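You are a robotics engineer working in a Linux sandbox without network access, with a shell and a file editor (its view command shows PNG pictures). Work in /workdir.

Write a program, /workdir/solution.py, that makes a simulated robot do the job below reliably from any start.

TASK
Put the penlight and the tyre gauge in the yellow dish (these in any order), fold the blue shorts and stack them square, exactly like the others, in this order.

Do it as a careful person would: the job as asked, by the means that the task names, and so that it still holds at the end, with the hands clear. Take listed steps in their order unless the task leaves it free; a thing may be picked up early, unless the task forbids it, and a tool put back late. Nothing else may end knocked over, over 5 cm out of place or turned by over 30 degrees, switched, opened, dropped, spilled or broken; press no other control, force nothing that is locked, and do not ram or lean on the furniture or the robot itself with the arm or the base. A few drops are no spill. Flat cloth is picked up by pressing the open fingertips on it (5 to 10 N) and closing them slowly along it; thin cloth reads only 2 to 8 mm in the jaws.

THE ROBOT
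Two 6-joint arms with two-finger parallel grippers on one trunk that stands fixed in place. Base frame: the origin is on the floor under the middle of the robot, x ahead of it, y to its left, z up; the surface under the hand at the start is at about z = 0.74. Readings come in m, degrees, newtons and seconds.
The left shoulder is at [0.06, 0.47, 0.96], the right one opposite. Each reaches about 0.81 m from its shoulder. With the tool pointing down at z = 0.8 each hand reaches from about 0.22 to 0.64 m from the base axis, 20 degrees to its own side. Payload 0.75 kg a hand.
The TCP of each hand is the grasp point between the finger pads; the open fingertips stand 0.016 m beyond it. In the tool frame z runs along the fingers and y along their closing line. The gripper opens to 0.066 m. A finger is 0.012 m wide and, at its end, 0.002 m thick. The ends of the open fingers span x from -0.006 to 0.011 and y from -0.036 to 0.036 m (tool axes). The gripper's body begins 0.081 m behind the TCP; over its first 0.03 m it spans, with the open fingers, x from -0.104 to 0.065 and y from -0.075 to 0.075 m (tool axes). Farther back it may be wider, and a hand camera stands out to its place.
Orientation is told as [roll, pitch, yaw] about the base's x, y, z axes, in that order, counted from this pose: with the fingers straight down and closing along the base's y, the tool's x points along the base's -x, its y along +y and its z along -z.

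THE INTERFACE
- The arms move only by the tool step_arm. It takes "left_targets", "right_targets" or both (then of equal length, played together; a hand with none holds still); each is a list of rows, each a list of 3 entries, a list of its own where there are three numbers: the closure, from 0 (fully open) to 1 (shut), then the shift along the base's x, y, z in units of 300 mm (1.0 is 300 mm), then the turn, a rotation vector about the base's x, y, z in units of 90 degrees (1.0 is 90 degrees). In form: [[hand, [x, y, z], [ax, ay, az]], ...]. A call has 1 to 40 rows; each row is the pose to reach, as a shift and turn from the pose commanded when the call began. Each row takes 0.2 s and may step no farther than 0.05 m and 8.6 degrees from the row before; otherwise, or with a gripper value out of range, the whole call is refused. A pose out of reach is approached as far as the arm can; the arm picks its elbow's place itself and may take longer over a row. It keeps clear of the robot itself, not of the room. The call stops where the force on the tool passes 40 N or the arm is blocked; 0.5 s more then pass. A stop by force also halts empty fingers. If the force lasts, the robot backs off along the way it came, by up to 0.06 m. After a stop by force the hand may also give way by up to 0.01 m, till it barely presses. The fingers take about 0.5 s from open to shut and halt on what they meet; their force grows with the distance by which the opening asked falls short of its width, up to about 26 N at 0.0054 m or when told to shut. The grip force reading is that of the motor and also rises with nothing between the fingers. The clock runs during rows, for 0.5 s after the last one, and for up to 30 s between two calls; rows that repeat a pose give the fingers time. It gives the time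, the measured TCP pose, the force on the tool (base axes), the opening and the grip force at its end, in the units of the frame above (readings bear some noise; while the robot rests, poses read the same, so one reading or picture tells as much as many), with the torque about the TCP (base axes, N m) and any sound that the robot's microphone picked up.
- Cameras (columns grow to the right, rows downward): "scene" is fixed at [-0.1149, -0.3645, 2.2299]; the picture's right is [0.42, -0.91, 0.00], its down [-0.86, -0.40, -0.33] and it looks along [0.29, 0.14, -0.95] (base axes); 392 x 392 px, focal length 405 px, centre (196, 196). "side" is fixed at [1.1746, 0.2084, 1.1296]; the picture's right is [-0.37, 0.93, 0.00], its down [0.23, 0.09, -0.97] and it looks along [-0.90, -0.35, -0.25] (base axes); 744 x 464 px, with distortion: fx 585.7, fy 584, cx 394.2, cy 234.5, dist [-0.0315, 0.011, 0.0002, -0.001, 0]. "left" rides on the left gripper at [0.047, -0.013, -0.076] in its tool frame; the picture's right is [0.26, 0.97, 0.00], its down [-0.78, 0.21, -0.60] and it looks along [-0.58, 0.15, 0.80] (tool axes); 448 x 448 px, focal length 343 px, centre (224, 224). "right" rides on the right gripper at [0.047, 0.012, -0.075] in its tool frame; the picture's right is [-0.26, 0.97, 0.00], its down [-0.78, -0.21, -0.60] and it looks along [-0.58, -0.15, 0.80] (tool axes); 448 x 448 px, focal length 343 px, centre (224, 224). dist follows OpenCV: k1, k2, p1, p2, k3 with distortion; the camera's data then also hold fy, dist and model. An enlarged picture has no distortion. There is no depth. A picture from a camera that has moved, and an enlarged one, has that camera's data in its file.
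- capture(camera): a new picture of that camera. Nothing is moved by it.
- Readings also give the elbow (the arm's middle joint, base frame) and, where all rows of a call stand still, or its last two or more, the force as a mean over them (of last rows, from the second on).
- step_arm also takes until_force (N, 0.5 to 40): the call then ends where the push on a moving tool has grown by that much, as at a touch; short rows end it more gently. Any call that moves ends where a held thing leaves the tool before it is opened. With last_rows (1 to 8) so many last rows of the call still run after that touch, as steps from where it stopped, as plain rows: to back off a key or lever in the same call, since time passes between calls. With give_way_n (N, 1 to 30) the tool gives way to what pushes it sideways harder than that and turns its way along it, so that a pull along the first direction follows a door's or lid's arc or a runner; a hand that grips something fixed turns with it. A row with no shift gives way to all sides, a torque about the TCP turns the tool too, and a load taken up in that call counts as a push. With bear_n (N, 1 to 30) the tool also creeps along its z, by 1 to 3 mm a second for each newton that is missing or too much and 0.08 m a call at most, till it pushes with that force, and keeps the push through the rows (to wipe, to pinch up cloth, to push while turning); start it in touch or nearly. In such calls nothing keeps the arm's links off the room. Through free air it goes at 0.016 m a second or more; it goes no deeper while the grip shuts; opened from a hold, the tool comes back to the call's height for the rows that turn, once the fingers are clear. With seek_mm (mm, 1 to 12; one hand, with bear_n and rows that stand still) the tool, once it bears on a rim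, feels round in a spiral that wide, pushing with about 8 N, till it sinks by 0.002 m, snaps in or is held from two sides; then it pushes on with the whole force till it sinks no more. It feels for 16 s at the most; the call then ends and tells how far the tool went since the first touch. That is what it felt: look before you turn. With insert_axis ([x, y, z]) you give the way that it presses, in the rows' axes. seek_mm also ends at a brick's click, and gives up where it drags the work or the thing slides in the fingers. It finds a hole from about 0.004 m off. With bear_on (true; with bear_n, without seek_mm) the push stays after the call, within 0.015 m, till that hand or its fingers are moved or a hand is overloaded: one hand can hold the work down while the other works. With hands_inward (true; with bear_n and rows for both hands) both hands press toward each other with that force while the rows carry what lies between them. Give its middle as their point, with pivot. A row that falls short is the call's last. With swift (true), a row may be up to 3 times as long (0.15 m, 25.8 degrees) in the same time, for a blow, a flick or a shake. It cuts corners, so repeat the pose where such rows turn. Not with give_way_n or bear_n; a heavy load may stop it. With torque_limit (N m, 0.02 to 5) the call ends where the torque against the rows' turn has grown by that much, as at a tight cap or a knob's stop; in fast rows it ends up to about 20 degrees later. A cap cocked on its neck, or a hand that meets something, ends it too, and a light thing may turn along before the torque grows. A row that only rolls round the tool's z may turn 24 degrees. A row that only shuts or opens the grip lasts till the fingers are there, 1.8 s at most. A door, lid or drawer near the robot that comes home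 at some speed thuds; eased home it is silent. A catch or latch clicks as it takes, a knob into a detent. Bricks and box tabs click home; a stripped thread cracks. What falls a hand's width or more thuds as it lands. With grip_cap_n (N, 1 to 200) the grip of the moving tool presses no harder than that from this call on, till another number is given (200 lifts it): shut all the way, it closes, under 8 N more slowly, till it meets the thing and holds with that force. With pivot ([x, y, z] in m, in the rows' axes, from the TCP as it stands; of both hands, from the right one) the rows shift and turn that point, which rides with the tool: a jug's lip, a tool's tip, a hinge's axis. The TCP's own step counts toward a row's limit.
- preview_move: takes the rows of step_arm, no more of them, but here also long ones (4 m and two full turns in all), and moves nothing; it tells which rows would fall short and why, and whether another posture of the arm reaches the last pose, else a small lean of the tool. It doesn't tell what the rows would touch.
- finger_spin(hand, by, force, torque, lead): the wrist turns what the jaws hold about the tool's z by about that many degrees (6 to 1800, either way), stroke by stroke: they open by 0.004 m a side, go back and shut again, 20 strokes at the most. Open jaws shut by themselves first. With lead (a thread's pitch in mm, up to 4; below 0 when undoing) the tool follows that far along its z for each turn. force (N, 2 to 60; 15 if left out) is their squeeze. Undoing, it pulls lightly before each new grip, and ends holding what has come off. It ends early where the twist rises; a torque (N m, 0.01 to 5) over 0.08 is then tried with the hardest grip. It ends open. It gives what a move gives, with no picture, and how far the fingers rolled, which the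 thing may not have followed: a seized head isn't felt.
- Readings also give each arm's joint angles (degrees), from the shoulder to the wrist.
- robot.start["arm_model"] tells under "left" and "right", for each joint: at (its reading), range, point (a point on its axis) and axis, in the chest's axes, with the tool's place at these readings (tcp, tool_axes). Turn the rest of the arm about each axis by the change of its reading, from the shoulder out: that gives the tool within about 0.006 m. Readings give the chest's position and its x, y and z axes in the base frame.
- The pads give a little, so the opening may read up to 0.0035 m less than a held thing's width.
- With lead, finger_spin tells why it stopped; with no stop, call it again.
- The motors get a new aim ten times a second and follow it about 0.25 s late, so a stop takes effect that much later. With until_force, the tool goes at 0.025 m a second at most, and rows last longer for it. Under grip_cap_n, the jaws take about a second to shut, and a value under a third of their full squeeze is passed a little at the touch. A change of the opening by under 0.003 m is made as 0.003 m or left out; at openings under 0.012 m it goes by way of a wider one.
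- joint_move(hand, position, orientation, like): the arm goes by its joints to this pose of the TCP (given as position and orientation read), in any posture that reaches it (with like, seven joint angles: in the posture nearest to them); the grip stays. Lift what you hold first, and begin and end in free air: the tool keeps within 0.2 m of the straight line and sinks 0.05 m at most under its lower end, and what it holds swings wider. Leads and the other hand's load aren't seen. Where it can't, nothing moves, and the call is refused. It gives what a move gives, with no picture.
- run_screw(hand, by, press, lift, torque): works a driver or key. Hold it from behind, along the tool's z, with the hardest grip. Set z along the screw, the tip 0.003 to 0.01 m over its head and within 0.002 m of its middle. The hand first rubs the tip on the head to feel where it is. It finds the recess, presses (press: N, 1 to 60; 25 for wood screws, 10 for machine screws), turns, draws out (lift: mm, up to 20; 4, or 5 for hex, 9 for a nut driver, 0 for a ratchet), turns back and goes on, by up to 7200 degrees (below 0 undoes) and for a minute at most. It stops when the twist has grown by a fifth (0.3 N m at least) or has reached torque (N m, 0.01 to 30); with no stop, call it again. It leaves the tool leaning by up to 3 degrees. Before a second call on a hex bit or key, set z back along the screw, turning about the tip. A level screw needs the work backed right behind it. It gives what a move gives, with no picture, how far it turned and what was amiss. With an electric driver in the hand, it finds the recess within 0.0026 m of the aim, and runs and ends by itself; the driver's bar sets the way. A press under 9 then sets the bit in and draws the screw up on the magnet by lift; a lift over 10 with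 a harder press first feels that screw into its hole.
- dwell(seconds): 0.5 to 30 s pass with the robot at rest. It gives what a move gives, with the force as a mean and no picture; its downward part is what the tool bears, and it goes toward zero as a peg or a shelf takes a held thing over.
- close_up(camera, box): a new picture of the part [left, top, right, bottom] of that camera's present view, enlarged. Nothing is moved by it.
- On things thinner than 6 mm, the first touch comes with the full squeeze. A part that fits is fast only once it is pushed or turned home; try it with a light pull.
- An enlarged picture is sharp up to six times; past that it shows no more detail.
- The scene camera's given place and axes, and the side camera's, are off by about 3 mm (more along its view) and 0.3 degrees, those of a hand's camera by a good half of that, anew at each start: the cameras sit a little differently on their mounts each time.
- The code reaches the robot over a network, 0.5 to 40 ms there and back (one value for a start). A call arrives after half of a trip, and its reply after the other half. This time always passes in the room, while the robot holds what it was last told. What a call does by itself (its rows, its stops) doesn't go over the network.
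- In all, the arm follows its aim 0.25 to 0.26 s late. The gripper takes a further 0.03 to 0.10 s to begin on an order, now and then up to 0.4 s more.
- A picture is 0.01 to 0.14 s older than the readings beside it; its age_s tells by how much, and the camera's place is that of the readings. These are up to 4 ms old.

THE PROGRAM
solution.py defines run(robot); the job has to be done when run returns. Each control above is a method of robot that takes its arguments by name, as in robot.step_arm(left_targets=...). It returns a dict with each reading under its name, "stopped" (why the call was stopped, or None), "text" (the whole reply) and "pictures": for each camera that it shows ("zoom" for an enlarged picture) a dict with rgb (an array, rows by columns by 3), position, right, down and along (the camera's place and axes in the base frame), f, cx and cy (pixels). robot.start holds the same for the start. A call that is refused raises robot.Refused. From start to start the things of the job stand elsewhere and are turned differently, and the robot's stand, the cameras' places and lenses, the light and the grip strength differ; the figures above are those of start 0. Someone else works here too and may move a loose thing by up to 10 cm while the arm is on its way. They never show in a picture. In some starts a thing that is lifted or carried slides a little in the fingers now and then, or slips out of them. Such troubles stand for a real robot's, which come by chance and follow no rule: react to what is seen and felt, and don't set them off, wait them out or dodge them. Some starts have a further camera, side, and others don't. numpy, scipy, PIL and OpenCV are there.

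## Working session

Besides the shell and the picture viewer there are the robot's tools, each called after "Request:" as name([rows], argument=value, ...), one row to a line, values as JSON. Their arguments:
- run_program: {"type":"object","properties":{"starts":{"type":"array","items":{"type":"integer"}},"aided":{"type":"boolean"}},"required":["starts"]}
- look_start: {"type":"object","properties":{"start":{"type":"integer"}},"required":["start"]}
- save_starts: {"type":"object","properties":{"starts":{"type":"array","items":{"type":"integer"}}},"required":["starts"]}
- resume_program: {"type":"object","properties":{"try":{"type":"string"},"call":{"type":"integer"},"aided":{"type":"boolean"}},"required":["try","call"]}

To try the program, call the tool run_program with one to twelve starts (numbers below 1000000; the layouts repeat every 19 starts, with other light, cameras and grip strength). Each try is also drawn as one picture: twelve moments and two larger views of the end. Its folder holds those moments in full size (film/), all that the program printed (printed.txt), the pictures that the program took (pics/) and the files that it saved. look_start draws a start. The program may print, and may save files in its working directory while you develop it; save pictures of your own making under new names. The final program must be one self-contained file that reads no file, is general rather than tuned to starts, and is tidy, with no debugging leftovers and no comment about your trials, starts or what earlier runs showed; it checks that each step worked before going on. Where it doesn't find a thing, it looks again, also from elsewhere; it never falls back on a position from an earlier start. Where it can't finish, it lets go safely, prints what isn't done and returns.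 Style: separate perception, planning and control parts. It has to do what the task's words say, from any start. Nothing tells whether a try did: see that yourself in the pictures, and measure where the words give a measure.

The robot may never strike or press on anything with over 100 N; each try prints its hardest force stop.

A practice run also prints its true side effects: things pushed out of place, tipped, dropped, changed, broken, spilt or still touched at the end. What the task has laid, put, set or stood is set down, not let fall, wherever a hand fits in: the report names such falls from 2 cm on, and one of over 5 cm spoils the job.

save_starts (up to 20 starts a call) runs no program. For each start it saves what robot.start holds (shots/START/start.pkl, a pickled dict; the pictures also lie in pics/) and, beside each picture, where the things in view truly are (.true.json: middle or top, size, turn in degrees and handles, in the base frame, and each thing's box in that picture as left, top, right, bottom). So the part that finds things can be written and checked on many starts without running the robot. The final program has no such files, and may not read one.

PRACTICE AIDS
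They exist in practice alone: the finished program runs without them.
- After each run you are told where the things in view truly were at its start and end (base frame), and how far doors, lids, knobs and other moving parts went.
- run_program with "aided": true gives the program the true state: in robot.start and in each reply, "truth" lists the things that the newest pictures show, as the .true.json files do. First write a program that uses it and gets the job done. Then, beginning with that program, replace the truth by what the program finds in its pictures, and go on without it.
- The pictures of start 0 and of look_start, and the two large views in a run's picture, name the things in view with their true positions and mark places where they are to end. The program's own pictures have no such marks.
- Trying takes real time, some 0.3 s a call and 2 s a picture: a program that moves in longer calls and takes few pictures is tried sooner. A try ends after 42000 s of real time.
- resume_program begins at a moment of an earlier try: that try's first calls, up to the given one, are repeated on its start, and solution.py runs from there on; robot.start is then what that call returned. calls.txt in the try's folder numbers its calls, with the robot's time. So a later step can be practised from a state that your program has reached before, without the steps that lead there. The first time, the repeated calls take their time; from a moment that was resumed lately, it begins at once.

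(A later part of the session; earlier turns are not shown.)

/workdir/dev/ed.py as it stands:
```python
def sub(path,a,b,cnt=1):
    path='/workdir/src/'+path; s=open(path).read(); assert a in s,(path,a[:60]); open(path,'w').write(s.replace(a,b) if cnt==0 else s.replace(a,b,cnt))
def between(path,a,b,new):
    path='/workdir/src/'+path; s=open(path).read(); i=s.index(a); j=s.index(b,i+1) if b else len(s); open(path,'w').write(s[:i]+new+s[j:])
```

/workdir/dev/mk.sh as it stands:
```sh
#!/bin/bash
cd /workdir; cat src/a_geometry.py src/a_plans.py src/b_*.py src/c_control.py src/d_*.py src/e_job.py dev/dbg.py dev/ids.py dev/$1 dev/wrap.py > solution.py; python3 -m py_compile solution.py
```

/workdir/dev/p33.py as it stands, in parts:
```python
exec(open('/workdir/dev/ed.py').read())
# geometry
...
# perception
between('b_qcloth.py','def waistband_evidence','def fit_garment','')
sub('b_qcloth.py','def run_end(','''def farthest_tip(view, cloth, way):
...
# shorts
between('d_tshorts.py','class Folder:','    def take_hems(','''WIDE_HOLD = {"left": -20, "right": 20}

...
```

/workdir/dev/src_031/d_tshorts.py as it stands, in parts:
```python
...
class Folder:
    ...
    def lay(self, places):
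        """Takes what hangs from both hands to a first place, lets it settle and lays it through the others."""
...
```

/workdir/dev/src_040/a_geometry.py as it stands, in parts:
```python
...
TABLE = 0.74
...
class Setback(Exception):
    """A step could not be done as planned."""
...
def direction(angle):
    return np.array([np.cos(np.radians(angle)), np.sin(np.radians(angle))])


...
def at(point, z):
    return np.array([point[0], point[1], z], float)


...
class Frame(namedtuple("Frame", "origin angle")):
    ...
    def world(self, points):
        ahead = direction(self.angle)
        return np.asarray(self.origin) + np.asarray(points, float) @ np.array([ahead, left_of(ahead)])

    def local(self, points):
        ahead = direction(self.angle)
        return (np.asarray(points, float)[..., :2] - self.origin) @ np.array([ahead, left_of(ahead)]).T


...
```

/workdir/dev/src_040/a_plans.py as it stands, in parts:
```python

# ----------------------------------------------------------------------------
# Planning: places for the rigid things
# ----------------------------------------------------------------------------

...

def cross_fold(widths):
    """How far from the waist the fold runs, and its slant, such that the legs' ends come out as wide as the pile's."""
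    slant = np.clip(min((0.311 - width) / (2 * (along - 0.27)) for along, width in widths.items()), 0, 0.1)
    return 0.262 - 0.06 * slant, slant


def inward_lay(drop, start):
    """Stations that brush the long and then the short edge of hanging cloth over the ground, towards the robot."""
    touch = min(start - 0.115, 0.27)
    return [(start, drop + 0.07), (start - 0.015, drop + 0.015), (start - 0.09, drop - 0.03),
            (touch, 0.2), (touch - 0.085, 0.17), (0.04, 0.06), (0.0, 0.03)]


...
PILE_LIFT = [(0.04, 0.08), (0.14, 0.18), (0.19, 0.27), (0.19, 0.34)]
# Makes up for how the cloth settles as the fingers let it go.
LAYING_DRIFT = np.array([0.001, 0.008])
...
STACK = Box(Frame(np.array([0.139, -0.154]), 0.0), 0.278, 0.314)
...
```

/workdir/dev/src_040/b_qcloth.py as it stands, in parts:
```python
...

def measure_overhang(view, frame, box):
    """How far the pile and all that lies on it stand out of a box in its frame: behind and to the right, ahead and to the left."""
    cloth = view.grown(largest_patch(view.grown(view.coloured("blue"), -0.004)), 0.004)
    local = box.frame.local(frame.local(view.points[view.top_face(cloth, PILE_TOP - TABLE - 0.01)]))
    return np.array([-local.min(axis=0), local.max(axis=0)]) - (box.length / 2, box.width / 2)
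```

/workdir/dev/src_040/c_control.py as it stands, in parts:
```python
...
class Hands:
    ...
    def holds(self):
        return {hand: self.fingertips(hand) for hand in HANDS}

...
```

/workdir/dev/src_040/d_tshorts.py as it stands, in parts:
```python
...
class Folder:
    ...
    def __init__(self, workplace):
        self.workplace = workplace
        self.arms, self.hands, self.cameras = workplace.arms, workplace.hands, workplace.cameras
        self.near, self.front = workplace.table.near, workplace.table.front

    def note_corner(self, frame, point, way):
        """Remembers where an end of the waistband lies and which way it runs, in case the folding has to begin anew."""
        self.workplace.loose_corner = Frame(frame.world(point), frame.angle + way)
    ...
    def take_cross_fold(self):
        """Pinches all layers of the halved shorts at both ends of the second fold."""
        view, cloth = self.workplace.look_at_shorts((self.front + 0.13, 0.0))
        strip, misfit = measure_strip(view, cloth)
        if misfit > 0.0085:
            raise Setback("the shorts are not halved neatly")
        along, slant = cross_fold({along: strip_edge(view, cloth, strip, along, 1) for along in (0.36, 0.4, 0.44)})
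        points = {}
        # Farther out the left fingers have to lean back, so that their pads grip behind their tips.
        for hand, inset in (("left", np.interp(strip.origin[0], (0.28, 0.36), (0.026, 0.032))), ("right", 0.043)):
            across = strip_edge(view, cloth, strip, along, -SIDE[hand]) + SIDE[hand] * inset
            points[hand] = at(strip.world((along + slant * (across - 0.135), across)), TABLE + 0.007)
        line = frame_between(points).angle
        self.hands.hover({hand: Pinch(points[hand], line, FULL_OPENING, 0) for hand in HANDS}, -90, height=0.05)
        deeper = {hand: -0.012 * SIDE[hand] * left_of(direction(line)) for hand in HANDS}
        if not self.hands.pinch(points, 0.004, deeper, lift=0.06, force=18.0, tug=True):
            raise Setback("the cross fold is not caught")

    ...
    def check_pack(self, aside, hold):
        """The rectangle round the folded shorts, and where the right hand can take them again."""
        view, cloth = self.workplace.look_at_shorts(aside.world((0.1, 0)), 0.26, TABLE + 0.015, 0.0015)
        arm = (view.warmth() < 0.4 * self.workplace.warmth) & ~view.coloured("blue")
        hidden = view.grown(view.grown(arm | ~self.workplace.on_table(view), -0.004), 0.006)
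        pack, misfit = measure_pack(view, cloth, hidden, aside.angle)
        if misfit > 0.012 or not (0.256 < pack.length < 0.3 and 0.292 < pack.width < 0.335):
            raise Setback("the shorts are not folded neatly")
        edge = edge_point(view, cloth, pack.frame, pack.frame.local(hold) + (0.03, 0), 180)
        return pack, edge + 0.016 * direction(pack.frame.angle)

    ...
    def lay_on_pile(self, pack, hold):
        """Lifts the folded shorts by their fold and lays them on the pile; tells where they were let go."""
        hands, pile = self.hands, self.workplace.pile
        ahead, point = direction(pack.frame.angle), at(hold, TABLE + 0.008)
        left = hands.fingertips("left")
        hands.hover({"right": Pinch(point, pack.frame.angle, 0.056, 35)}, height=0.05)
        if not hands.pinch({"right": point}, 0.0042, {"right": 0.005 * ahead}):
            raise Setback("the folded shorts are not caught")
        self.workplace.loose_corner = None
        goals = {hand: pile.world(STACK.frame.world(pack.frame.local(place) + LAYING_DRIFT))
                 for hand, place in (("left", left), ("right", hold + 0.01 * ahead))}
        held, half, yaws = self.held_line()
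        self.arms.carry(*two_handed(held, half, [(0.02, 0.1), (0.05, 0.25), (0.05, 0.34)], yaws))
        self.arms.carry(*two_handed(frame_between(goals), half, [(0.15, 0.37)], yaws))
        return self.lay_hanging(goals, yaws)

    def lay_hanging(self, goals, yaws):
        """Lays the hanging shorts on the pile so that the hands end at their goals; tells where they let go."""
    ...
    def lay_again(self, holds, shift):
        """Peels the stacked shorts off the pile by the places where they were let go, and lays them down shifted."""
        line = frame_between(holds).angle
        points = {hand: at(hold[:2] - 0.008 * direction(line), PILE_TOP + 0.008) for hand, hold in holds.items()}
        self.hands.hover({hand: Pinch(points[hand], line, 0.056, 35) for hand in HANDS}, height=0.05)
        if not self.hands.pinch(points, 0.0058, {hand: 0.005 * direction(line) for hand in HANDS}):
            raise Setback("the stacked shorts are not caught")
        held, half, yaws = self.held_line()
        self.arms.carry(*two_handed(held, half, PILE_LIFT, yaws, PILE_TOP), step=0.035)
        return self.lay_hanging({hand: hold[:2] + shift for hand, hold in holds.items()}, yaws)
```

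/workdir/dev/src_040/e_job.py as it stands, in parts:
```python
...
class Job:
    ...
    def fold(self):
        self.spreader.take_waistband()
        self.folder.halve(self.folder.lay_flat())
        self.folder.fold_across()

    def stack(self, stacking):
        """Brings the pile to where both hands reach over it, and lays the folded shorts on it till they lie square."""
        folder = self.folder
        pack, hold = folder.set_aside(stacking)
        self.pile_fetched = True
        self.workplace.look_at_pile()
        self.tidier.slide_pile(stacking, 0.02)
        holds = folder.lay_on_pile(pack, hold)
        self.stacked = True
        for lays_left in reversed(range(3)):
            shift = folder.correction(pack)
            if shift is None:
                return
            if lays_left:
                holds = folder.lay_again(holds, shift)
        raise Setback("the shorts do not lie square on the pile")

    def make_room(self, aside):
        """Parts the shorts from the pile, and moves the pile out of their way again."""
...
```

View /workdir/view/a.png

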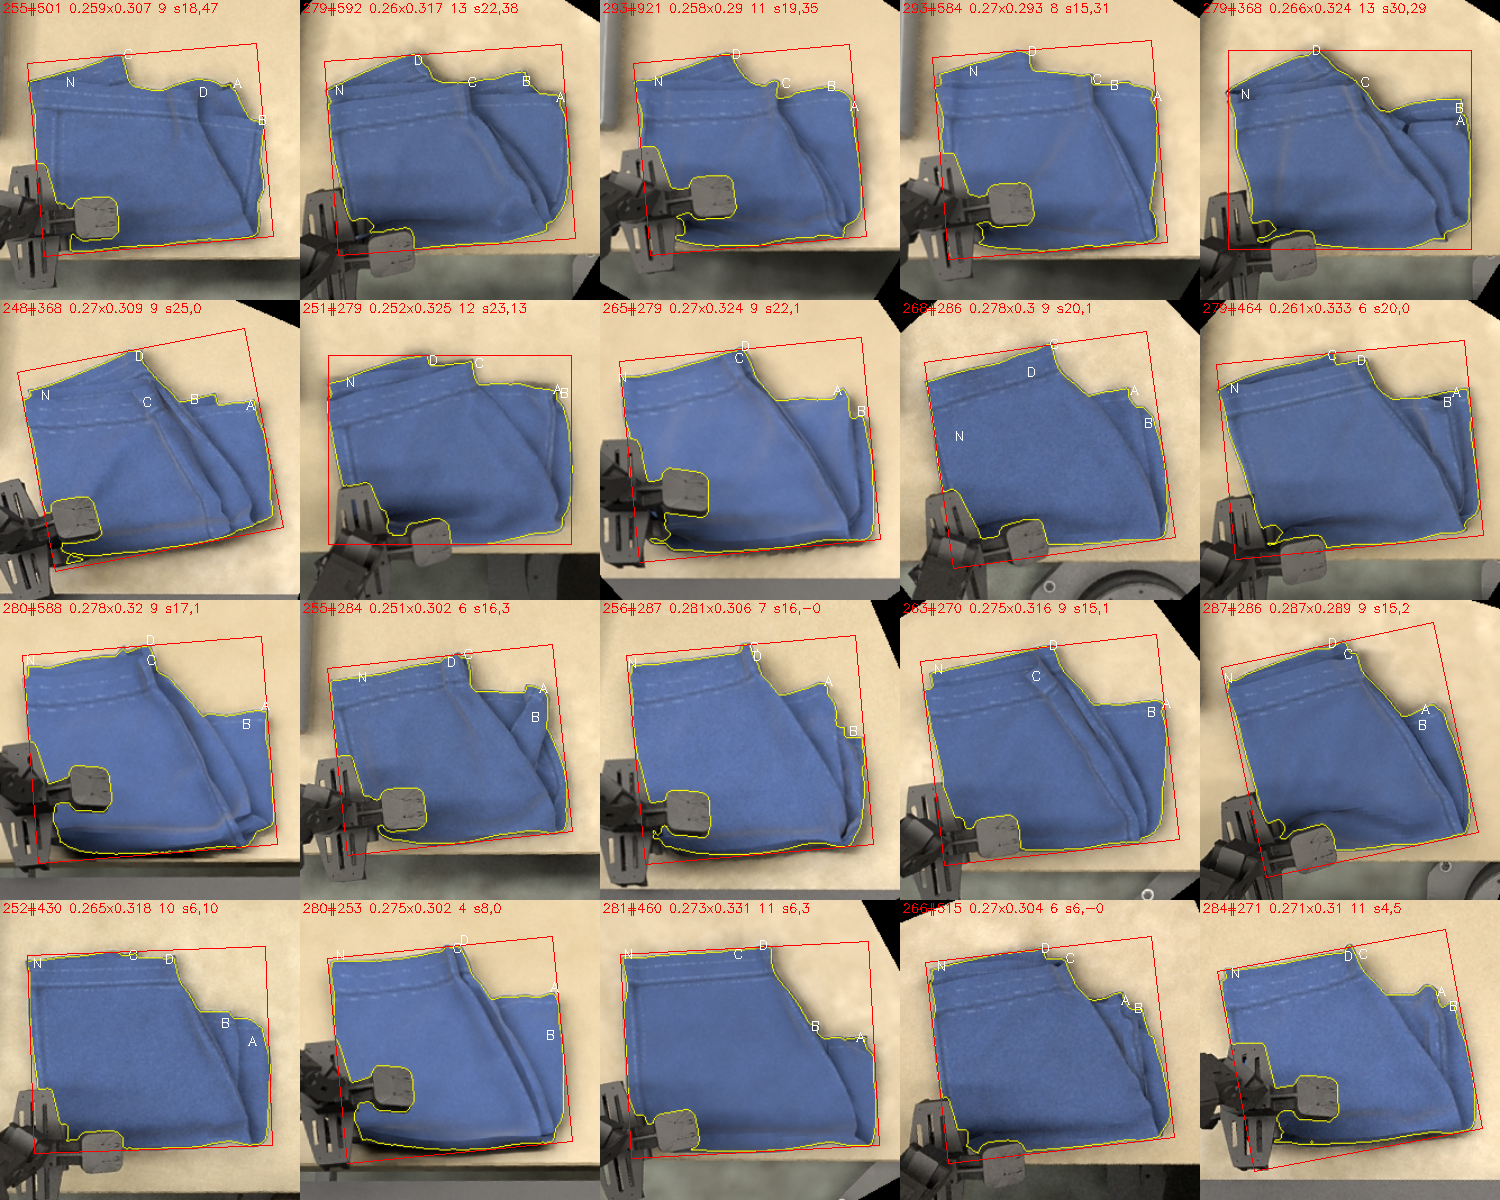

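```bash
cd /workdir && cat > /tmp/e2.py <<'EOF'
exec(open('/workdir/dev/ed.py').read())
sub('b_qcloth.py','def measure_overhang(','''def waistband_shortfall(view, cloth, pack):
    """How far the waistband, which runs from the pack's left edge, falls short of its far edge."""
    ahead, aside = pack.frame.local(view.points[cloth]).T
    return pack.length / 2 - min(ahead[np.abs(pack.width / 2 - aside - inset) < 0.005].max(initial=0) for inset in (0.04, 0.155))


def measure_overhang(''')
between('a_plans.py','def cross_fold(widths):','def inward_lay','''# The length and width of the pile's pieces, as the scene camera shows them.
PACK_SIZE = np.array([0.273, 0.311])


def cross_fold(widths, trim):
    """How far from the waist the fold runs, and its slant, for a pack of the pile's size plus a trim in length and width."""
    slant = np.clip(min((PACK_SIZE[1] - width) / (2 * (along - 0.27)) for along, width in widths.items()), 0, 0.1)
    slant += trim[1] / 0.34
    return 0.262 + trim[0] - 0.06 * slant, slant


def first_trim(table):
    """At a far table the hands lean, and the pack comes out shorter."""
    return np.array([np.interp(table.near, (0.24, 0.28), (0.0, 0.008)), 0.0])


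def next_trim(trim, pack):
    """The trim that makes up for most of what a pack lacked in length and width."""
    return (trim + 0.6 * (PACK_SIZE - (pack.length, pack.width))).clip(-0.02, 0.02)


''')
between('a_plans.py','# Makes up for how the cloth settles','\n\n# ------','''# Cloth that is taken up from the pile settles this much farther behind the fingers than it lay.
RELAYING_LAG = 0.01


def laying_goals(pile, pack, holds):
    """Where the hands let a pack go over the pile; it settles backwards, and draws its left edge in towards the left hand."""
    places = {hand: STACK.frame.world(pack.frame.local(hold)) for hand, hold in holds.items()}
    drift = (0.004, np.clip(0.005 - 0.4 * places["left"][1], 0.005, 0.022))
    return {hand: pile.world(place + drift) for hand, place in places.items()}
''')
sub('d_tshorts.py','''        goals = {hand: pile.world(STACK.frame.world(pack.frame.local(place) + LAYING_DRIFT))
                 for hand, place in (("left", left), ("right", hold + 0.01 * ahead))}
''','''        goals = laying_goals(self.workplace.pile, pack, {"left": left, "right": hold + 0.01 * ahead})
''')
sub('d_tshorts.py','''        hands, pile = self.hands, self.workplace.pile
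        ahead, point = direction(pack.frame.angle), at(hold, TABLE + 0.008)
''','''        hands, ahead, point = self.hands, direction(pack.frame.angle), at(hold, TABLE + 0.008)
''')
sub('d_tshorts.py','''        self.near, self.front = workplace.table.near, workplace.table.front

    def note_corner''','''        self.near, self.front = workplace.table.near, workplace.table.front
        self.trim = first_trim(workplace.table)

    def note_corner''')
sub('d_tshorts.py','for along in (0.36, 0.4, 0.44)})','for along in (0.36, 0.4, 0.44)}, self.trim)')
sub('d_tshorts.py','''        if misfit > 0.012 or not (0.256 < pack.length < 0.3 and 0.292 < pack.width < 0.335):
            raise Setback("the shorts are not folded neatly")
''','''        square = waistband_shortfall(view, cloth, pack) < 0.028
        if square and misfit < 0.014:
            self.trim = next_trim(self.trim, pack)
        if not (square and misfit < 0.012 and 0.256 < pack.length < 0.3 and 0.292 < pack.width < 0.335):
            raise Setback("the shorts are not folded neatly")
''')
sub('d_tshorts.py','''        return self.lay_hanging({hand: hold[:2] + shift for hand, hold in holds.items()}, yaws)''',
'''        return self.lay_hanging({hand: hold[:2] + shift + RELAYING_LAG * direction(line) for hand, hold in holds.items()}, yaws)''')
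sub('e_job.py','''                holds = folder.lay_again(holds, shift)
''','''                holds = folder.lay_again(holds, shift)
                # Each new pinch rolls a little of the pack's length into its fold.
                pack = pack._replace(length=pack.length - 0.005)
''')
EOF
python3 /tmp/e2.py; diff -r dev/src_040 src; grep -n "cross_fold\|LAYING_DRIFT" dev/dbg.py dev/ids.py dev/base.py dev/wrap.py dev/ft26.py
```

```text
diff -r dev/src_040/a_plans.py src/a_plans.py
170,173c170,188
< def cross_fold(widths):
<     """How far from the waist the fold runs, and its slant, such that the legs' ends come out as wide as the pile's."""
<     slant = np.clip(min((0.311 - width) / (2 * (along - 0.27)) for along, width in widths.items()), 0, 0.1)
<     return 0.262 - 0.06 * slant, slant
---
> # The length and width of the pile's pieces, as the scene camera shows them.
> PACK_SIZE = np.array([0.273, 0.311])
> 
> 
> def cross_fold(widths, trim):
>     """How far from the waist the fold runs, and its slant, for a pack of the pile's size plus a trim in length and width."""
>     slant = np.clip(min((PACK_SIZE[1] - width) / (2 * (along - 0.27)) for along, width in widths.items()), 0, 0.1)
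>     slant += trim[1] / 0.34
>     return 0.262 + trim[0] - 0.06 * slant, slant
> 
> 
> def first_trim(table):
>     """At a far table the hands lean, and the pack comes out shorter."""
>     return np.array([np.interp(table.near, (0.24, 0.28), (0.0, 0.008)), 0.0])
> 
> 
> def next_trim(trim, pack):
>     """The trim that makes up for most of what a pack lacked in length and width."""
>     return (trim + 0.6 * (PACK_SIZE - (pack.length, pack.width))).clip(-0.02, 0.02)
186,187c201,209
< # Makes up for how the cloth settles as the fingers let it go.
< LAYING_DRIFT = np.array([0.001, 0.008])
---
> # Cloth that is taken up from the pile settles this much farther behind the fingers than it lay.
> RELAYING_LAG = 0.01
> 
> 
> def laying_goals(pile, pack, holds):
>     """Where the hands let a pack go over the pile; it settles backwards, and draws its left edge in towards the left hand."""
>     places = {hand: STACK.frame.world(pack.frame.local(hold)) for hand, hold in holds.items()}
>     drift = (0.004, np.clip(0.005 - 0.4 * places["left"][1], 0.005, 0.022))
>     return {hand: pile.world(place + drift) for hand, place in places.items()}
diff -r dev/src_040/b_qcloth.py src/b_qcloth.py
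163a164,169
> def waistband_shortfall(view, cloth, pack):
>     """How far the waistband, which runs from the pack's left edge, falls short of its far edge."""
>     ahead, aside = pack.frame.local(view.points[cloth]).T
>     return pack.length / 2 - min(ahead[np.abs(pack.width / 2 - aside - inset) < 0.005].max(initial=0) for inset in (0.04, 0.155))
> 
> 
diff -r dev/src_040/d_things.py src/d_things.py
120c120
<         """The middle of the shorts, wherever they lie on the table."""
---
>         """The middle of the shorts, wherever they lie on the table; a hand looks into the tray if they show nowhere else."""
122,127c122,129
<         for _ in range(2):
<             view = self.cameras.overview()
<             cloth = largest_patch(view.grown(self.beside_pile(view) & self.top, -0.01))
<             if view.area(cloth) > 0.004:
<                 return view.points[cloth].mean(axis=0)
<         raise Setback("the shorts are not to be seen")
---
>         view = self.cameras.overview()
>         cloth = largest_patch(view.grown(self.beside_pile(view) & self.top, -0.01))
>         if view.area(cloth) < 0.004:
>             view = self.view_by_hand(self.tray.frame.origin, 0.2, TABLE + 0.03)
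>             cloth = largest_patch(view.grown(view.coloured("blue") & view.within(view.centre, 0.2), -0.01))
>         if view.area(cloth) < 0.004:
>             raise Setback("the shorts are not to be seen")
>         return view.points[cloth].mean(axis=0)
diff -r dev/src_040/d_tshorts.py src/d_tshorts.py
267a268
>         self.trim = first_trim(workplace.table)
406c407
<         along, slant = cross_fold({along: strip_edge(view, cloth, strip, along, 1) for along in (0.36, 0.4, 0.44)})
---
>         along, slant = cross_fold({along: strip_edge(view, cloth, strip, along, 1) for along in (0.36, 0.4, 0.44)}, self.trim)
450c451,454
<         if misfit > 0.012 or not (0.256 < pack.length < 0.3 and 0.292 < pack.width < 0.335):
---
>         square = waistband_shortfall(view, cloth, pack) < 0.028
>         if square and misfit < 0.014:
>             self.trim = next_trim(self.trim, pack)
>         if not (square and misfit < 0.012 and 0.256 < pack.length < 0.3 and 0.292 < pack.width < 0.335):
459,460c463
<         hands, pile = self.hands, self.workplace.pile
<         ahead, point = direction(pack.frame.angle), at(hold, TABLE + 0.008)
---
>         hands, ahead, point = self.hands, direction(pack.frame.angle), at(hold, TABLE + 0.008)
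466,467c469
<         goals = {hand: pile.world(STACK.frame.world(pack.frame.local(place) + LAYING_DRIFT))
<                  for hand, place in (("left", left), ("right", hold + 0.01 * ahead))}
---
>         goals = laying_goals(self.workplace.pile, pack, {"left": left, "right": hold + 0.01 * ahead})
503c505
<         return self.lay_hanging({hand: hold[:2] + shift for hand, hold in holds.items()}, yaws)
---
>         return self.lay_hanging({hand: hold[:2] + shift + RELAYING_LAG * direction(line) for hand, hold in holds.items()}, yaws)
diff -r dev/src_040/e_job.py src/e_job.py
82a83,84
>                 # Each new pinch rolls a little of the pack's length into its fold.
>                 pack = pack._replace(length=pack.length - 0.005)
dev/base.py:1:spy_on('tip_near','inner_hem_corners','refind_hem_corners','measure_strip','cross_fold','measure_pack','measure_overhang','outermost_tip','likeness','plan_drag','plan_push','stacking_place','farthest_tip','waistband_ends','trails_broadly','trailing_corner')
```

```bash
cd /workdir && python3 - <<'EOF'
exec(open('/workdir/dev/ed.py').read())
sub('a_plans.py','    slant += trim[1] / 0.34\n','    slant = max(slant + trim[1] / 0.34, 0.0)\n')
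EOF
cat dev/dbg.py dev/ids.py dev/base.py dev/wrap.py; cat dev/ft26.py | head -80
```

```text
import time,pickle
np.set_printoptions(precision=3,suppress=True,linewidth=200)
LOG=open('log.txt','w',buffering=1); T0=time.time()
def log(*a): print(*a,file=LOG)
class Spy:
    "robot wrapper that keeps the truth"
    def __init__(s,r): s._r=r; s.start=r.start; s.Refused=r.Refused; s.truth={}; s.keep(r.start); s.n=0; s.last=None
    def keep(s,r):
        for t in sorted(r.get('truth') or [],key=lambda t:t.get('centre',[0,0,0])[2]): s.truth[t['name']]=t
    def __getattr__(s,n):
        def f(**k):
            r=getattr(s._r,n)(**k); s.n+=1
            if n in('capture','close_up'):
                s.keep(r); t=next((t for t in r.get('truth') or [] if t['name']=='blue shorts'),None)
                log(f'#{s.n} {n} {k.get("camera")}',*(('cloth',np.array(t['own_corners']).round(3).tolist(),'neck',t['neck'],'open',t['lies_open'],'top',t['top_z']) if t and k.get('camera') in('scene',) and t['own_corners']!=s.last else ())); s.last=t['own_corners'] if t and k.get('camera')=='scene' else s.last
            return r
        return f
    def cloth(s):
        t=s.truth['blue shorts']; return (*np.array(t['own_corners']),np.array(t['neck']))
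_play=Arms._play
def play(s,rows,options):
    import sys
    ok=_play(s,rows,options); f=sys._getframe(1); names=[]
    while f and len(names)<2:
        if f.f_code.co_name not in('<genexpr>','move','shift','carry','set_closure','play','pl','w','travel','settle'): names.append(f.f_code.co_name)
        f=f.f_back
    o=f"#{s.robot.n} [{s.readings['clock']:.1f} rt{time.time()-T0:.0f}] {'<'.join(names)}"
    for h in rows[0]: o+=f" | {h[0]} {s.position(h)} e{np.round((s.position(h)-rows[-1][h].position)*1000).astype(int)} F{np.round(s.force(h)).astype(int)} o{s.opening(h)} g{s.grip_force(h):.0f} y{yaw_of(s.axes(h)):.0f} t{np.degrees(np.arccos(min(1,-s.axes(h)[2,2]))):.0f}"
    log(o)
    if not ok:
        for h in rows[0]: log('    joints',h,s.readings.get(h+'_joint angles') or s.readings.get(h+'_joint_angles'))
    for l in s.readings['text'].split('\n'):
        if not l.startswith(('clock','left_','right_','chest','left joints','right joints','stops so far')): log('    >>',l.replace('out of reach, approached as far as the arm can','OOR')[:130])
    return ok
Arms._play=play
def cover(p,P,r=0.04):
    v=TopView(p,P,r,P[2]); return v.coloured('blue')[np.linalg.norm(v.points-P[:2],axis=-1)<r].mean()

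def _show(v):
    if isinstance(v,Box): return f'Box({_show(v.frame)} {v.length:.3f}x{v.width:.3f})'
    if isinstance(v,Frame): return f'F({np.asarray(v.origin)} {v.angle:.1f})'
    if isinstance(v,tuple): return '('+', '.join(map(_show,v))+')'
    if isinstance(v,float): return f'{v:.3f}'
    if isinstance(v,np.ndarray) and v.size>12: return 'arr'
    if isinstance(v,np.ndarray): return str(v.round(3).tolist())
    return str(v)
def spy_on(*names):
    for n in names:
        def w(*a,_f=globals()[n],_n=n,**k):
            v=_f(*a,**k); log('   =',_n,*[x for x in a if isinstance(x,str)],_show(v)); return v
        globals()[n]=w
spy_on('find_thing','refind_dish','find_tray')
IDS={405.3: 0, 307.9: 1, 344.2: 2, 273.0: 3, 291.2: 4, 346.9: 5, 303.9: 6, 283.8: 7, 267.1: 8, 300.0: 9, 302.7: 10, 312.3: 11, 274.3: 12, 330.0: 13, 273.8: 14, 272.1: 15, 279.9: 16, 412.6: 17, 278.9: 18}
spy_on('tip_near','inner_hem_corners','refind_hem_corners','measure_strip','cross_fold','measure_pack','measure_overhang','outermost_tip','likeness','plan_drag','plan_push','stacking_place','farthest_tip','waistband_ends','trails_broadly','trailing_corner')
def mark(cls,name,before=None,after=None):
    f=getattr(cls,name)
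    def w(s,*a,**k):
        if before: log('STAGE',before)
        v=f(s,*a,**k)
        if after: log('STAGE',after,_show(v) if isinstance(v,(bool,np.bool_)) else '')
        return v
    setattr(cls,name,w)
mark(Job,'fold_and_stack','room'); mark(Spreader,'take_waistband','corner','hung'); mark(Spreader,'take_corner_from_table','retake','retaken'); mark(Spreader,'take_lowest_corner','tail'); mark(Spreader,'draw_out','trail'); mark(Spreader,'draw_in','drawin'); mark(Spreader,'take_waist_ends','ends','ended')
mark(Folder,'lay_flat','lay'); mark(Folder,'take_centre_line','flat','line')
mark(Folder,'halve',None,'halved'); mark(Folder,'check_pack','packed'); mark(Folder,'lay_on_pile','fetched','stacked'); mark(Job,'return_pile','push','pushed')
mark(Spreader,'take_off_pile','off'); mark(Folder,'lay_again','back','stacked'); mark(Spreader,'put_down','down'); mark(Job,'check_dish','end')
_att=Job.attempt
def attempt(s,step):
    def st():
        try: step()
        except (ValueError,IndexError):
            import traceback; log(traceback.format_exc()); raise
    v=_att(s,st)
    if v: log('SETBACK',v)
    return v
Job.attempt=attempt
_lo=Folder.correction
def lo(s,pack):
    v=_lo(s,pack); log('   = correction',_show(v))
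    if 'side' in s.arms.robot.start['pictures']: s.arms.robot.capture(camera='side')
    return v
Folder.correction=lo
_lp=Workplace.look_at_pile
def lp(s,*a):
    v=_lp(s,*a); log('   = pile',_show(v)); return v
Workplace.look_at_pile=lp
_st=Hands.stretch
def stretch(s,longest,pull=7.5):
    v=_st(s,longest,pull); log('   = span',longest,round(v,3))
    if longest in (0.395,): s.arms.robot.capture(camera='scene')
    return v
Hands.stretch=stretch
main=run
CAP=5200
_pl=Arms._play
def pl(s,*a):
    if time.time()-T0>CAP: raise KeyError('dev cap')
    return _pl(s,*a)
Arms._play=pl
_stack=Job.stack
def stack(s,x):
    _stack(s,x); log('STAGE square')
Job.stack=stack

def run(robot):
    import traceback
    try: main(Spy(robot))
    except Exception as e:
        log(traceback.format_exc()); print('ERR',repr(e)[:100])
exec(open('/workdir/dev/fake.py').read())
import pickle; PILES=pickle.load(open('/workdir/dev/piles.pkl','rb'))
TR={2:(.665,.421,-2),4:(.6,.48,8),8:(.64,.48,0),13:(.645,.47,-6)}
for i in (map(int,sys.argv[1:]) if sys.argv[1:] else range(19)):
    f=Fake(i); r=Spy(f); log('=====',i); T=truth(i); w=Workplace(r); dish=Box(Frame(np.array(T['yellow dish inside']['top'][:2]),90.),.15,.104)
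    t=T.get('grey laundry tray'); t=(*t['centre'][:2],t['yaw']) if t else TR[i]; tray=Box(Frame(np.array(t[:2]),t[2]),.3,.23); g=tray_aside(w.table,tray)
    w.tray=home=tray; w.pile=Frame(*PILES[i]); a=w.arms; Td=Tidier(w); w.look_for=lambda n:dish
    def las(*x,**k): a.park(); return None,None
    w.look_at_shorts=las
    seq=iter([tray,tray._replace(frame=g)]); w.look_at_tray=lambda:next(seq); tray=tray._replace(frame=g)
    def lp(goal=None): a.park(); w.pile=goal or w.pile; return w.pile
    w.look_at_pile=lp; tip_near=lambda v,p,r=0:Tip(p,None,1); line=FOLDING_LINE; pa=pile_aside(w.table,w.pile,dish); E=[]; times={}
    def go(name,fn):
        log('STAGE',name); t0=f.t
        try: return fn()
        except Exception as ex:
            import traceback; E.append(name+':'+repr(ex)+str([l.name for l in traceback.extract_tb(ex.__traceback__)][2:5]))
        finally: times[name]=round(f.t-t0)
    def things():
        nb=Box(Frame(np.array([.5,.3]),0),.07,.02); rel=relay_place(w.table,home,nb); w.cameras.held_patch=lambda *x:np.random.rand(9,9)>.5*(i%2)
        hh=w.hands.holds_thing; w.hands.holds_thing=lambda h:True
        w.hands.hover({'left':Pinch(at((.35,.3),TABLE),30,.052,45)}); Td.set_down('left',rel); a.park(); w.hands.hover({'right':Pinch(at(rel.origin,TABLE),rel.angle+90,.052,45)})
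        assert picking_hand(Box(rel,.07,.02))=='right'; assert Td.carry_to_dish('penlight',dish.frame); times['relay']=rel.origin.round(2); w.hands.holds_thing=hh; a.park()
    go('things',things)
    go('room',lambda:(Td.slide_tray(g),Td.slide_pile(pa,0.03))); F=Folder(w); SP=Spreader(w); w.tray=tray
    class V:
        def coloured(s,c): return None
    w.cameras.hand_view=lambda *x,**k:V()
    def corner():
        p=at(tray.frame.world((-0.04,0.085)),0.747); w.hands.hover({'left':Pinch(p,t[2]+90,0.045,10)},height=0.05); assert w.hands.snatch('left',p)
    go('corner',corner)
    SP.second_corner=lambda:Tip(a.position('left')[:2]+(0.115,-0.075),direction(160),1)
    spans={0.395:iter([0.36,0.335,0.335,0.335,0.335]),0.6:iter([0.47,0.61,0.61,0.61,0.61,.61,.61,.61])}
    def stretch(l,p=0):
        v=next(spans[l]) if l in spans else {0.45:0.41,0.26:0.205}.get(l)
        if v:
            ap=unit(a.position('left')-a.position('right')); d=(v-w.hands.span())/2; a.shift({h:d*SIDE[h]*ap for h in HANDS})
        return v
    w.hands.stretch=stretch
    SP.take_first_corner=lambda:None
    w.beside_pile=lambda v:True; w.on_table=lambda v:True
    ys=iter([None,0.2,0.05,0.05,0.05,0.0,None,None,None,0.0,-0.05,0.1,None,None,0.05,-0.1,0.0,0,0,0,0,0,0,0,0,0,0,0,0])
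    SH=itertools.cycle([.6,.6,.6,.6,.7])
    def ft(v,c,way):
        y=next(ys); return None if y is None else Tip(np.array([max(0.36,F.near+0.1),-way[1]*y]),-np.array(way),next(SH))
    farthest_tip=ft; sd=1 if i%2 else -1
    E1={h:np.array([(0.6,0.64,0.68)[i%3]+0.02*SIDE[h]*sd,0.02*sd+trail_past(tray).origin[1]+0.18*SIDE[h]]) for h in HANDS}
    TB=iter([False,True]*9); trails_broadly=lambda *x:next(TB); trailing_corner=lambda *x:Tip(np.array([F.front+0.12,0.2*sd]),unit((0.7,-0.7*sd)),.7); waistband_ends=lambda *x:E1
    class TV: points=np.array([[[0.2 if i%3 else 0.45,0]]])
    def lat(): a.park(); return TV(),np.array([[True]])
    SP.look_at_trail=lat
    go('spread',SP.take_waistband)
    gaps=iter([None,.12,.12,.06,.03,.06,.06,.04,.01,.01,.01,.01,.01,.01,.01,.01,.01,.01])
    def ih(v,c,g):
        x=next(gaps)
        return x and np.array([(max(F.near+.03,.29)+.02*(i%4),line-x/2),(max(F.near+.03,.29)+.02*(i%4)+.02*(i%3-1),line+x/2)])
    inner_hem_corners=refind_hem_corners=ih
    waist=go('flat',F.lay_flat)
    edge_point=lambda v,c,fr,*x:fr.world((0.005,0))
    def retake(tag):
        e=w.loose_corner; keep=dict(a.aim),dict(f.c),dict(f.r),a.readings
        class VV: seen=None
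        def las3(*x,**k): a.park(); return VV(),None
        w.look_at_shorts=las3; globals()['cloth_tips']=lambda *x:[Tip(e.origin,direction(e.angle+(-45 if tag=='flat' else 45)),.7)]; globals()['tip_near']=lambda v,p,r=0:Tip(p,None,1)
        def fn():
            SP.take_corner_from_table(e); ok=w.hands.holds_cloth('left'); y=yaw_of(a.aim['left'].axes); times[tag+'yaw']=round(wrapped(y-e.angle)); assert ok or touches(w.tray,e.origin,.05)
            if ok: SP.raise_clear('left')
        go('retake '+tag,fn); a.aim,f.c,f.r,a.readings=keep; w.look_at_shorts=las; w.loose_corner=e
    retake('flat')
    go('halve',lambda:F.halve(waist)); retake('strip')
    x0,y0=strip_place(w.table).origin-(0.012,0)
    measure_strip=lambda v,c:(Frame(np.array([x0,0.245+y0]),-94.),0.); strip_edge=lambda v,c,s,al,side:0. if side<0 else 0.245+0.1*(al-0.16)
    def cp(aside,hold):
        a.park(); fr=Frame(aside.world((0.105,-0.02)),aside.angle); return Box(fr,.28,.305),hold[:2]+(-0.012,0)
    F.check_pack=cp; S=stacking_place(w.table,dish)
    go('across',F.fold_across); x=go('aside',lambda:F.set_aside(S)); retake('pack'); go('fetch',lambda:Td.slide_pile(S,0.02))
    if os.environ.get('OFF'): o=eval(os.environ['OFF']); m=w.pile.world(PILE_MIDDLE)+o[:2]; w.pile=Frame(Frame(m,w.pile.angle+o[2]).world(-PILE_MIDDLE),w.pile.angle+o[2])
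    if x: H=go('stack',lambda:F.lay_on_pile(*x))
    a.park(); H=go('back',lambda:F.lay_again(H,np.array([-0.012,0.012]))); a.park(); H=go('back',lambda:F.lay_again(H,np.array([0.012,-0.012]))); a.park()
    def nf(): a.park(); raise Setback('x')
```

```bash
cd /workdir && cat src/c_control.py
```

```text
# ----------------------------------------------------------------------------
# Control
# ----------------------------------------------------------------------------

ROW_STEP, ROW_TURN = 0.048, 8.0
SHUT = 1.0
EMPTY = 0.0006
PARKING = {hand: Goal(SHOULDER[hand] + (0.05, 0.26 * SIDE[hand], 0.04), tool_axes(45.0 * SIDE[hand])) for hand in HANDS}


def closure_for(opening):
    return float(np.clip(1 - opening / FULL_OPENING, 0, 1))


def stiffness(hand, point):
    """Newtons for each metre that the hand is told to go beyond what it touches."""
    return np.interp(distance(point, SHOULDER[hand]), [0.35, 0.5, 0.7], [1800, 1200, 550])


class Arms:
    """Moves the arms through absolute poses and keeps track of what they were told."""

    def __init__(self, robot):
        self.robot = robot
        self.readings = robot.start if "left_position" in robot.start else robot.dwell(seconds=0.5)
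        self.aim = {hand: Goal(self.position(hand), self.axes(hand), closure_for(self.opening(hand))) for hand in HANDS}
        self.parked_error = {}

    def position(self, hand):
        return np.array(self.readings[hand + "_position"])

    def axes(self, hand):
        return Rotation.from_euler("xyz", self.readings[hand + "_orientation"], degrees=True).as_matrix() @ DOWN

    def force(self, hand):
        return np.array(self.readings[hand + "_contact_force"])

    def torque(self, hand):
        return np.array(self.readings[hand + "_wrist_torque"])

    def opening(self, hand):
        return self.readings[hand + "_opening"]

    def grip_force(self, hand):
        return self.readings[hand + "_grip_force"]

    def error(self, hand):
        return self.position(hand) - self.aim[hand].position

    def move(self, *waypoints, step=ROW_STEP, hold=0, **options):
        """Goes through waypoints, each a Goal per hand. Tells whether the last was reached."""
        hands = [hand for hand in HANDS if any(hand in waypoint for waypoint in waypoints)]
        rows = [{hand: self.aim[hand] for hand in hands}]
        for waypoint in waypoints:
            rows += self._rows_between(rows[-1], waypoint, step)
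        rows = rows[1:] + rows[-1:] * hold
        return all(self._play(rows[first:first + 40], options) for first in range(0, len(rows), 40))

    @staticmethod
    def _rows_between(start, waypoint, step):
        end = {hand: Goal(*(old if new is None else new for old, new in zip(goal, waypoint.get(hand, Goal()))))
               for hand, goal in start.items()}
        count = int(np.ceil(max(max(np.linalg.norm(end[hand].position - goal.position) / step,
                                    angle_between(end[hand].axes, goal.axes) / ROW_TURN, 1) for hand, goal in start.items())))
        return [{hand: blend(goal, end[hand], share)._replace(closure=goal.closure + share * (end[hand].closure - goal.closure))
                 for hand, goal in start.items()} for share in np.arange(1, count + 1) / count]

    def _play(self, rows, options):
        targets = {}
        for hand in rows[0]:
            origin = self.aim[hand]
            targets[hand + "_targets"] = [
                [float(np.clip(row[hand].closure, 0, 1)), ((row[hand].position - origin.position) / 0.3).tolist(),
                 (Rotation.from_matrix(row[hand].axes @ origin.axes.T).as_rotvec() / (np.pi / 2)).tolist()]
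                for row in rows]
        self.readings = self.robot.step_arm(**targets, **options)
        shortfall = re.search(r"\(row (\d+):[^)]*short by ([\d.]+) m", self.readings["text"])
        reached = not self.readings["stopped"] and "out of reach" not in self.readings["text"]
        for hand, goal in rows[-1].items():
            if reached:
                self.aim[hand] = goal
            elif shortfall and not self.readings["stopped"] and float(shortfall[2]) < 0.012:
                self.aim[hand] = rows[int(shortfall[1]) - 1][hand]
            else:
                self.aim[hand] = Goal(self.position(hand), self.axes(hand), goal.closure)
        return reached

    def orient(self, positions, options):
        """Picks orientations for some hands that keep them clear of each other and of a hand that holds still."""
        still = {hand: self.aim[hand] for hand in HANDS if hand not in options}
        return choose_orientations({**positions, **{hand: aim.position for hand, aim in still.items()}},
                                   {**options, **{hand: (aim.axes[None], np.zeros(1)) for hand, aim in still.items()}})

    def carry(self, *places, **options):
        """Goes through places, each a (position, yaw[, lean]) per hand, leaning the tool as the reach demands."""
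        waypoints = []
        for place in places:
            before = waypoints[-1] if waypoints else self.aim
            positions = {hand: np.array(wish[0], float) for hand, wish in place.items()}
            axes = self.orient(positions, {
                hand: carry_options(hand, positions[hand], *wish[1:], before=before[hand]) for hand, wish in place.items()})
            waypoints.append({hand: Goal(positions[hand], axes[hand]) for hand in place})
        return self.move(*waypoints, **options)

    def travel(self, goals):
        """Takes hands to poses by way of free air."""
        if all(distance(self.aim[hand].position, goal.position) < 0.07
               and angle_between(self.aim[hand].axes, goal.axes) < 60 for hand, goal in goals.items()):
            return self.move(goals)
        return self.move(*free_ways(self.aim, goals))

    def shift(self, offsets, closure=None, **options):
        return self.move({hand: Goal(self.aim[hand].position + offset, None, closure)
                          for hand, offset in offsets.items()}, **options)

    def settle(self, positions, tolerance=0.004):
        """Brings the hands to positions as they are read, against the joints' friction."""
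        for _ in range(3):
            offsets = {hand: position - self.position(hand) for hand, position in positions.items()}
            if max(map(np.linalg.norm, offsets.values())) < tolerance or not self.shift(offsets):
                break

    def set_closure(self, hands, *closures, **options):
        return self.move(*({hand: Goal(closure=closure) for hand in hands} for closure in closures), **options)

    def withdraw(self, hands, height=0.07):
        """Draws the hands back along their fingers."""
        return self.shift({hand: -height * self.aim[hand].axes[:, 2] + 0.02 * UP for hand in hands})

    def is_parked(self, hand):
        return distance(self.aim[hand].position, PARKING[hand].position) < 0.06

    def park(self, hands=HANDS):
        """Swings hands out of the scene camera's view of the table, unless they are shut on something."""
        goals = {hand: PARKING[hand] for hand in hands if self.aim[hand].closure < 0.95 and not self.is_parked(hand)}
        if goals and self.travel(goals):
            for hand in goals:
                self._allow_for_creep(hand)

    def _allow_for_creep(self, hand):
        """Bearing on something shifts the robot's own aim, which shows as a changed error at the parking place."""
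        creep = self.error(hand) - self.parked_error.setdefault(hand, self.error(hand))
        if np.linalg.norm(creep) > 0.01:
            self.aim[hand] = self.aim[hand]._replace(position=self.aim[hand].position + creep)


Pinch = namedtuple("Pinch", "point line opening freedom flips", defaults=((0.0, 180.0),))


class Hands:
    """Takes hold of things and of cloth, and lets them go."""

    PRESS = 11.0
    GRIP = 28.0

    def __init__(self, arms):
        self.arms = arms
        self.missed = set()

    def hover(self, pinches, later_turn=0.0, height=0.04, setback=0.0):
        """Brings the fingers over the points, closing along the lines."""
        arms = self.arms
        axes = arms.orient({hand: pinch.point + FINGERTIP * UP for hand, pinch in pinches.items()}, {
            hand: pinch_options(hand, pinch.point, pinch.line, pinch.freedom, later_turn, flips=pinch.flips)
            for hand, pinch in pinches.items()})
        goals = {}
        for hand, pinch in pinches.items():
            position = pinch.point + height * UP + axes[hand] @ (setback, 0, -FINGERTIP)
            goals[hand] = Goal(position, axes[hand], closure_for(pinch.opening))
        return arms.travel(goals)

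    def fingertips(self, hand):
        return self.arms.position(hand) + FINGERTIP * self.arms.axes(hand)[:, 2]

    def holds(self):
        return {hand: self.fingertips(hand) for hand in HANDS}

    def tool_place(self, hand, point):
        """Where the tool stands when its fingertips are at a point."""
        return point - FINGERTIP * self.arms.axes(hand)[:, 2]

    def reaches(self, hand, point):
        """Whether the hand can press on a point without turning."""
        return posture(hand, self.tool_place(hand, point) - 0.02 * UP, self.arms.aim[hand].axes).slack > 1

    def lower(self, hand, point, clear=0.035):
        """Takes the fingertips to a point from straight above, or until they touch; tells how far above it they end."""
        arms, place = self.arms, self.tool_place(hand, point)
        arms.settle({hand: place + clear * UP}, 0.003)
        arms.shift({hand: place - arms.position(hand) + 0.005 * UP}, step=0.012)
        for _ in range(8):
            offset = place - arms.position(hand)
            if offset[2] > -0.002 or arms.force(hand)[2] > 6 or not arms.shift({hand: np.clip(offset, -0.006, 0.006)}):
                break
        for bearable in (6, 9, 9, 9):
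            if arms.force(hand)[2] > bearable:
                arms.shift({hand: 0.003 * UP})
        return arms.position(hand)[2] - place[2]

    def shut(self, hands):
        """Shuts the fingers, and once more from a little wider where the grip stays weak."""
        arms = self.arms
        for again in range(3):
            if again:
                arms.move({hand: Goal(closure=closure_for(arms.opening(hand) + 0.004)) for hand in hands})
            if not arms.set_closure(hands, SHUT, grip_cap_n=self.GRIP):
                arms.set_closure(hands, SHUT)
            hands = [hand for hand in hands if arms.opening(hand) > EMPTY and arms.grip_force(hand) < 15]
            if not hands:
                break

    def let_go(self, hand, margin=0.008):
        """Opens just enough to free a thing and rises off it."""
        self.arms.set_closure([hand], closure_for(self.arms.opening(hand) + margin))
        self.arms.withdraw([hand])

    def press(self, points, force=PRESS, level=False):
        """Presses the fingertips on the cloth; if asked, so that both of them bear."""
        arms = self.arms
        aim = {hand: self.tool_place(hand, point) - arms.error(hand) * [0.7, 0.7, 0] - 0.7 * force / stiffness(hand, point) * UP
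               for hand, point in points.items()}
        arms.move({hand: Goal(at(aim[hand], arms.aim[hand].position[2])) for hand in aim},
                  {hand: Goal(aim[hand] + 0.018 * UP) for hand in aim}, {hand: Goal(aim[hand]) for hand in aim}, step=0.02)
        self._bear(points, force)
        if level:
            for angle in (4.0, 2.0, 1.0):
                self._roll_level(points, angle)
            self._bear(points, force)

    def _bear(self, points, force):
        arms = self.arms
        for _ in range(5):
            lacks = {hand: force - arms.force(hand)[2] for hand, point in points.items()
                     if arms.force(hand)[2] < force - 1.5 and self.fingertips(hand)[2] > point[2] - 0.018}
            gaps = {hand: max(self.fingertips(hand)[2] - points[hand][2], 0) * (lack > force - 3) for hand, lack in lacks.items()}
            if not lacks or not arms.shift({hand: -min(gaps[hand] + (lack + 1) / stiffness(hand, points[hand]), 0.015) * UP
                                            for hand, lack in lacks.items()}):
                break

    def _roll_level(self, points, angle):
        """Lifts the fingers, rolls them the way the wrist's torque shows, and presses again."""
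        arms, goals, lifts = self.arms, {}, {}
        for hand, point in points.items():
            aim = arms.aim[hand]
            torque = arms.torque(hand) - FINGERTIP * np.cross(arms.axes(hand)[:, 2], arms.force(hand))
            position = aim.position + 0.6 * at(point - self.fingertips(hand), 0)
            rolled = rolled_about_tips(position, aim.axes, angle * np.sign(torque @ hinge_of(aim.axes)))
            slack = min(posture(hand, rolled[0] + rise * UP, rolled[1]).slack for rise in (-0.01, 0.07))
            goals[hand] = Goal(*rolled) if slack > 0.5 else Goal(aim.position, aim.axes)
            lifts[hand] = (max(arms.error(hand)[2], 0) + 0.03) * UP
        raised = {hand: goal._replace(position=goal.position + lifts[hand]) for hand, goal in goals.items()}
        arms.move({hand: Goal(arms.aim[hand].position + lifts[hand]) for hand in goals}, raised, raised, goals, step=0.025)

    def pinch(self, points, least=EMPTY, deeper=None, lift=0.025, force=PRESS, level=True, tug=False):
        """Gathers cloth under the hovering fingers and lifts it; tells whether each hand holds at least this thickness.

        With a step for each hand that leads deeper into the cloth, a thin hold is put back and tried again there.
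        """
        arms, points, thin = self.arms, dict(points), list(points)
        closures = {hand: arms.aim[hand].closure for hand in points}
        for again in range(4 if deeper else 1):
            if again:
                self.put_back({hand: points[hand] for hand in thin}, closures)
                points.update({hand: points[hand] + at(deeper[hand], 0) / again for hand in thin})
            self.press({hand: points[hand] for hand in thin}, force + again, level and not again)
            self.shut(thin)
            arms.move({hand: Goal(arms.position(hand) + lift * UP) for hand in thin}, step=0.02)
            if tug and all(arms.opening(hand) > least for hand in points):
                self.tug()
            thin = [hand for hand in points if not least < arms.opening(hand) < 0.025]
            if not thin:
                break
        return not thin

    def snatch(self, hand, point):
        """Pinches any thickness of cloth; only a hand that has missed before levels its fingertips for it."""
        caught = self.pinch({hand: point}, level=hand in self.missed)
        if not caught:
            self.missed.add(hand)
        return caught

    def tug(self):
        """Pulls the hands apart for a moment, which draws out layers that are barely caught."""
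        before = {hand: Goal(self.arms.aim[hand].position) for hand in HANDS}
        self.stretch(self.span() + 0.04, 10.0)
        self.arms.move(before)
        self.tighten(HANDS)

    def put_back(self, points, closures):
        """Sets pinched cloth down where it was, and smooths it by opening the fingers on it."""
        self.press(points, 6.0)
        self.arms.move({hand: Goal(closure=closures[hand]) for hand in points})
        self.arms.move({hand: Goal(self.tool_place(hand, point) + 0.05 * UP) for hand, point in points.items()})

    def approach(self, hand, path, height, way=None):
        """Brings the shut fingers over the start of a path, in a posture that can follow it."""
        axes = self.arms.orient({hand: path[0] + FINGERTIP * UP}, {hand: path_options(hand, path, way)})[hand]
        self.arms.travel({hand: Goal(path[0] + height * UP - FINGERTIP * axes[:, 2], axes, 0.9)})

    def drag(self, hand, path, force=6.0):
        """Presses the fingers on something flat and takes it along a path."""
        arms = self.arms
        self.approach(hand, path, 0.045)
        self.press({hand: path[0]}, force + 3)
        lead = arms.aim[hand].position - at(self.fingertips(hand) - path[0], 0) - path[0]
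        arms.move(*({hand: Goal(point + lead)} for point in path[1:]), step=0.025, bear_n=force)
        arms.shift({hand: at(path[-1] - self.fingertips(hand), 0)}, bear_n=force)
        arms.withdraw([hand], 0.09)

    def push(self, hand, start, end, tips_first=True):
        """Moves the fingertips just above the table from one point to another, and tells where they got."""
        arms, way = self.arms, at(unit((end - start)[:2]), 0)
        self.approach(hand, [start, end], 0.08, way[:2] if tips_first else None)
        self.lower(hand, start, 0.06)
        arms.shift({hand: at(end - self.fingertips(hand) - 0.004 * way, 0)}, step=0.02)
        for _ in range(3):
            offset = end - self.fingertips(hand)
            if offset @ way < 0.002 or not arms.shift({hand: at(offset, max(offset[2], -0.004))}):
                break
        reached = self.fingertips(hand)
        arms.shift({hand: -0.035 * way + 0.01 * UP})
        arms.withdraw([hand], 0.09)
        return reached

    def slide(self, hand, offset, turn):
        """Moves what is gripped over the table, leaning along the fingers' faces as the reach demands."""
        arms = self.arms
        point, line = self.fingertips(hand) + offset, heading(arms.aim[hand].axes[:, 1]) + turn
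        axes, cost = pinch_options(hand, point, line, 0, tilt=tilt_of(arms.aim[hand].axes))
        cost = cost + 1000 * (axes[:, :, 1] @ arms.aim[hand].axes[:, 1] < 0)
        axes = arms.orient({hand: point}, {hand: (axes, cost)})[hand]
        arms.move({hand: Goal(point - FINGERTIP * axes[:, 2] - arms.error(hand), axes)}, step=0.025)

    def holds_cloth(self, hand):
        return self.arms.aim[hand].closure > 0.94 and EMPTY < self.arms.opening(hand) < 0.025

    def both_hold(self):
        return all(map(self.holds_cloth, HANDS))

    def holds_thing(self, hand):
        return 0.012 < self.arms.opening(hand) < 0.036

    def tighten(self, hands):
        weak = [hand for hand in hands if self.holds_cloth(hand) and self.arms.grip_force(hand) < 15]
        if weak:
            self.arms.set_closure(weak, 0.95, SHUT)

    def span(self):
        return float(np.linalg.norm(self.arms.position("left") - self.arms.position("right")))

    def stretch(self, longest, pull=7.5):
        """Moves the hands apart until the cloth is taut, and gives the span."""
        arms = self.arms
        while self.span() < longest:
            apart = unit(arms.position("left") - arms.position("right"))
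            if (arms.force("right") - arms.force("left")) @ apart / 2 > pull:
                arms.shift({hand: -0.004 * SIDE[hand] * apart for hand in HANDS})
                break
            if not arms.shift({hand: 0.012 * SIDE[hand] * apart for hand in HANDS}):
                break
        return self.span()

    def lay(self, places):
        """Takes what hangs from both hands to a first place, lets it settle and lays it through the others."""
        for _ in range(3):
            laid = self.arms.carry(places[0], hold=4) and self.arms.carry(*places[1:], step=0.035)
            if not self.both_hold():
                raise Setback("the shorts slip out of the fingers")
            if laid:
                return
        raise Setback("the arms do not get through the laying")

    def release(self, hands, opening=0.045):
        self.arms.set_closure(hands, closure_for(opening))
        self.arms.withdraw(hands, 0.06)

    def leave_lying(self):
        """Lowers the hands that are shut to the table, and takes both hands away."""
        arms = self.arms
        shut = [hand for hand in HANDS if arms.aim[hand].closure > 0.94]
        if shut:
            arms.shift({hand: min(TABLE + 0.02 - self.fingertips(hand)[2], 0) * UP for hand in shut}, step=0.03)
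            self.release(shut)
        arms.park()
```

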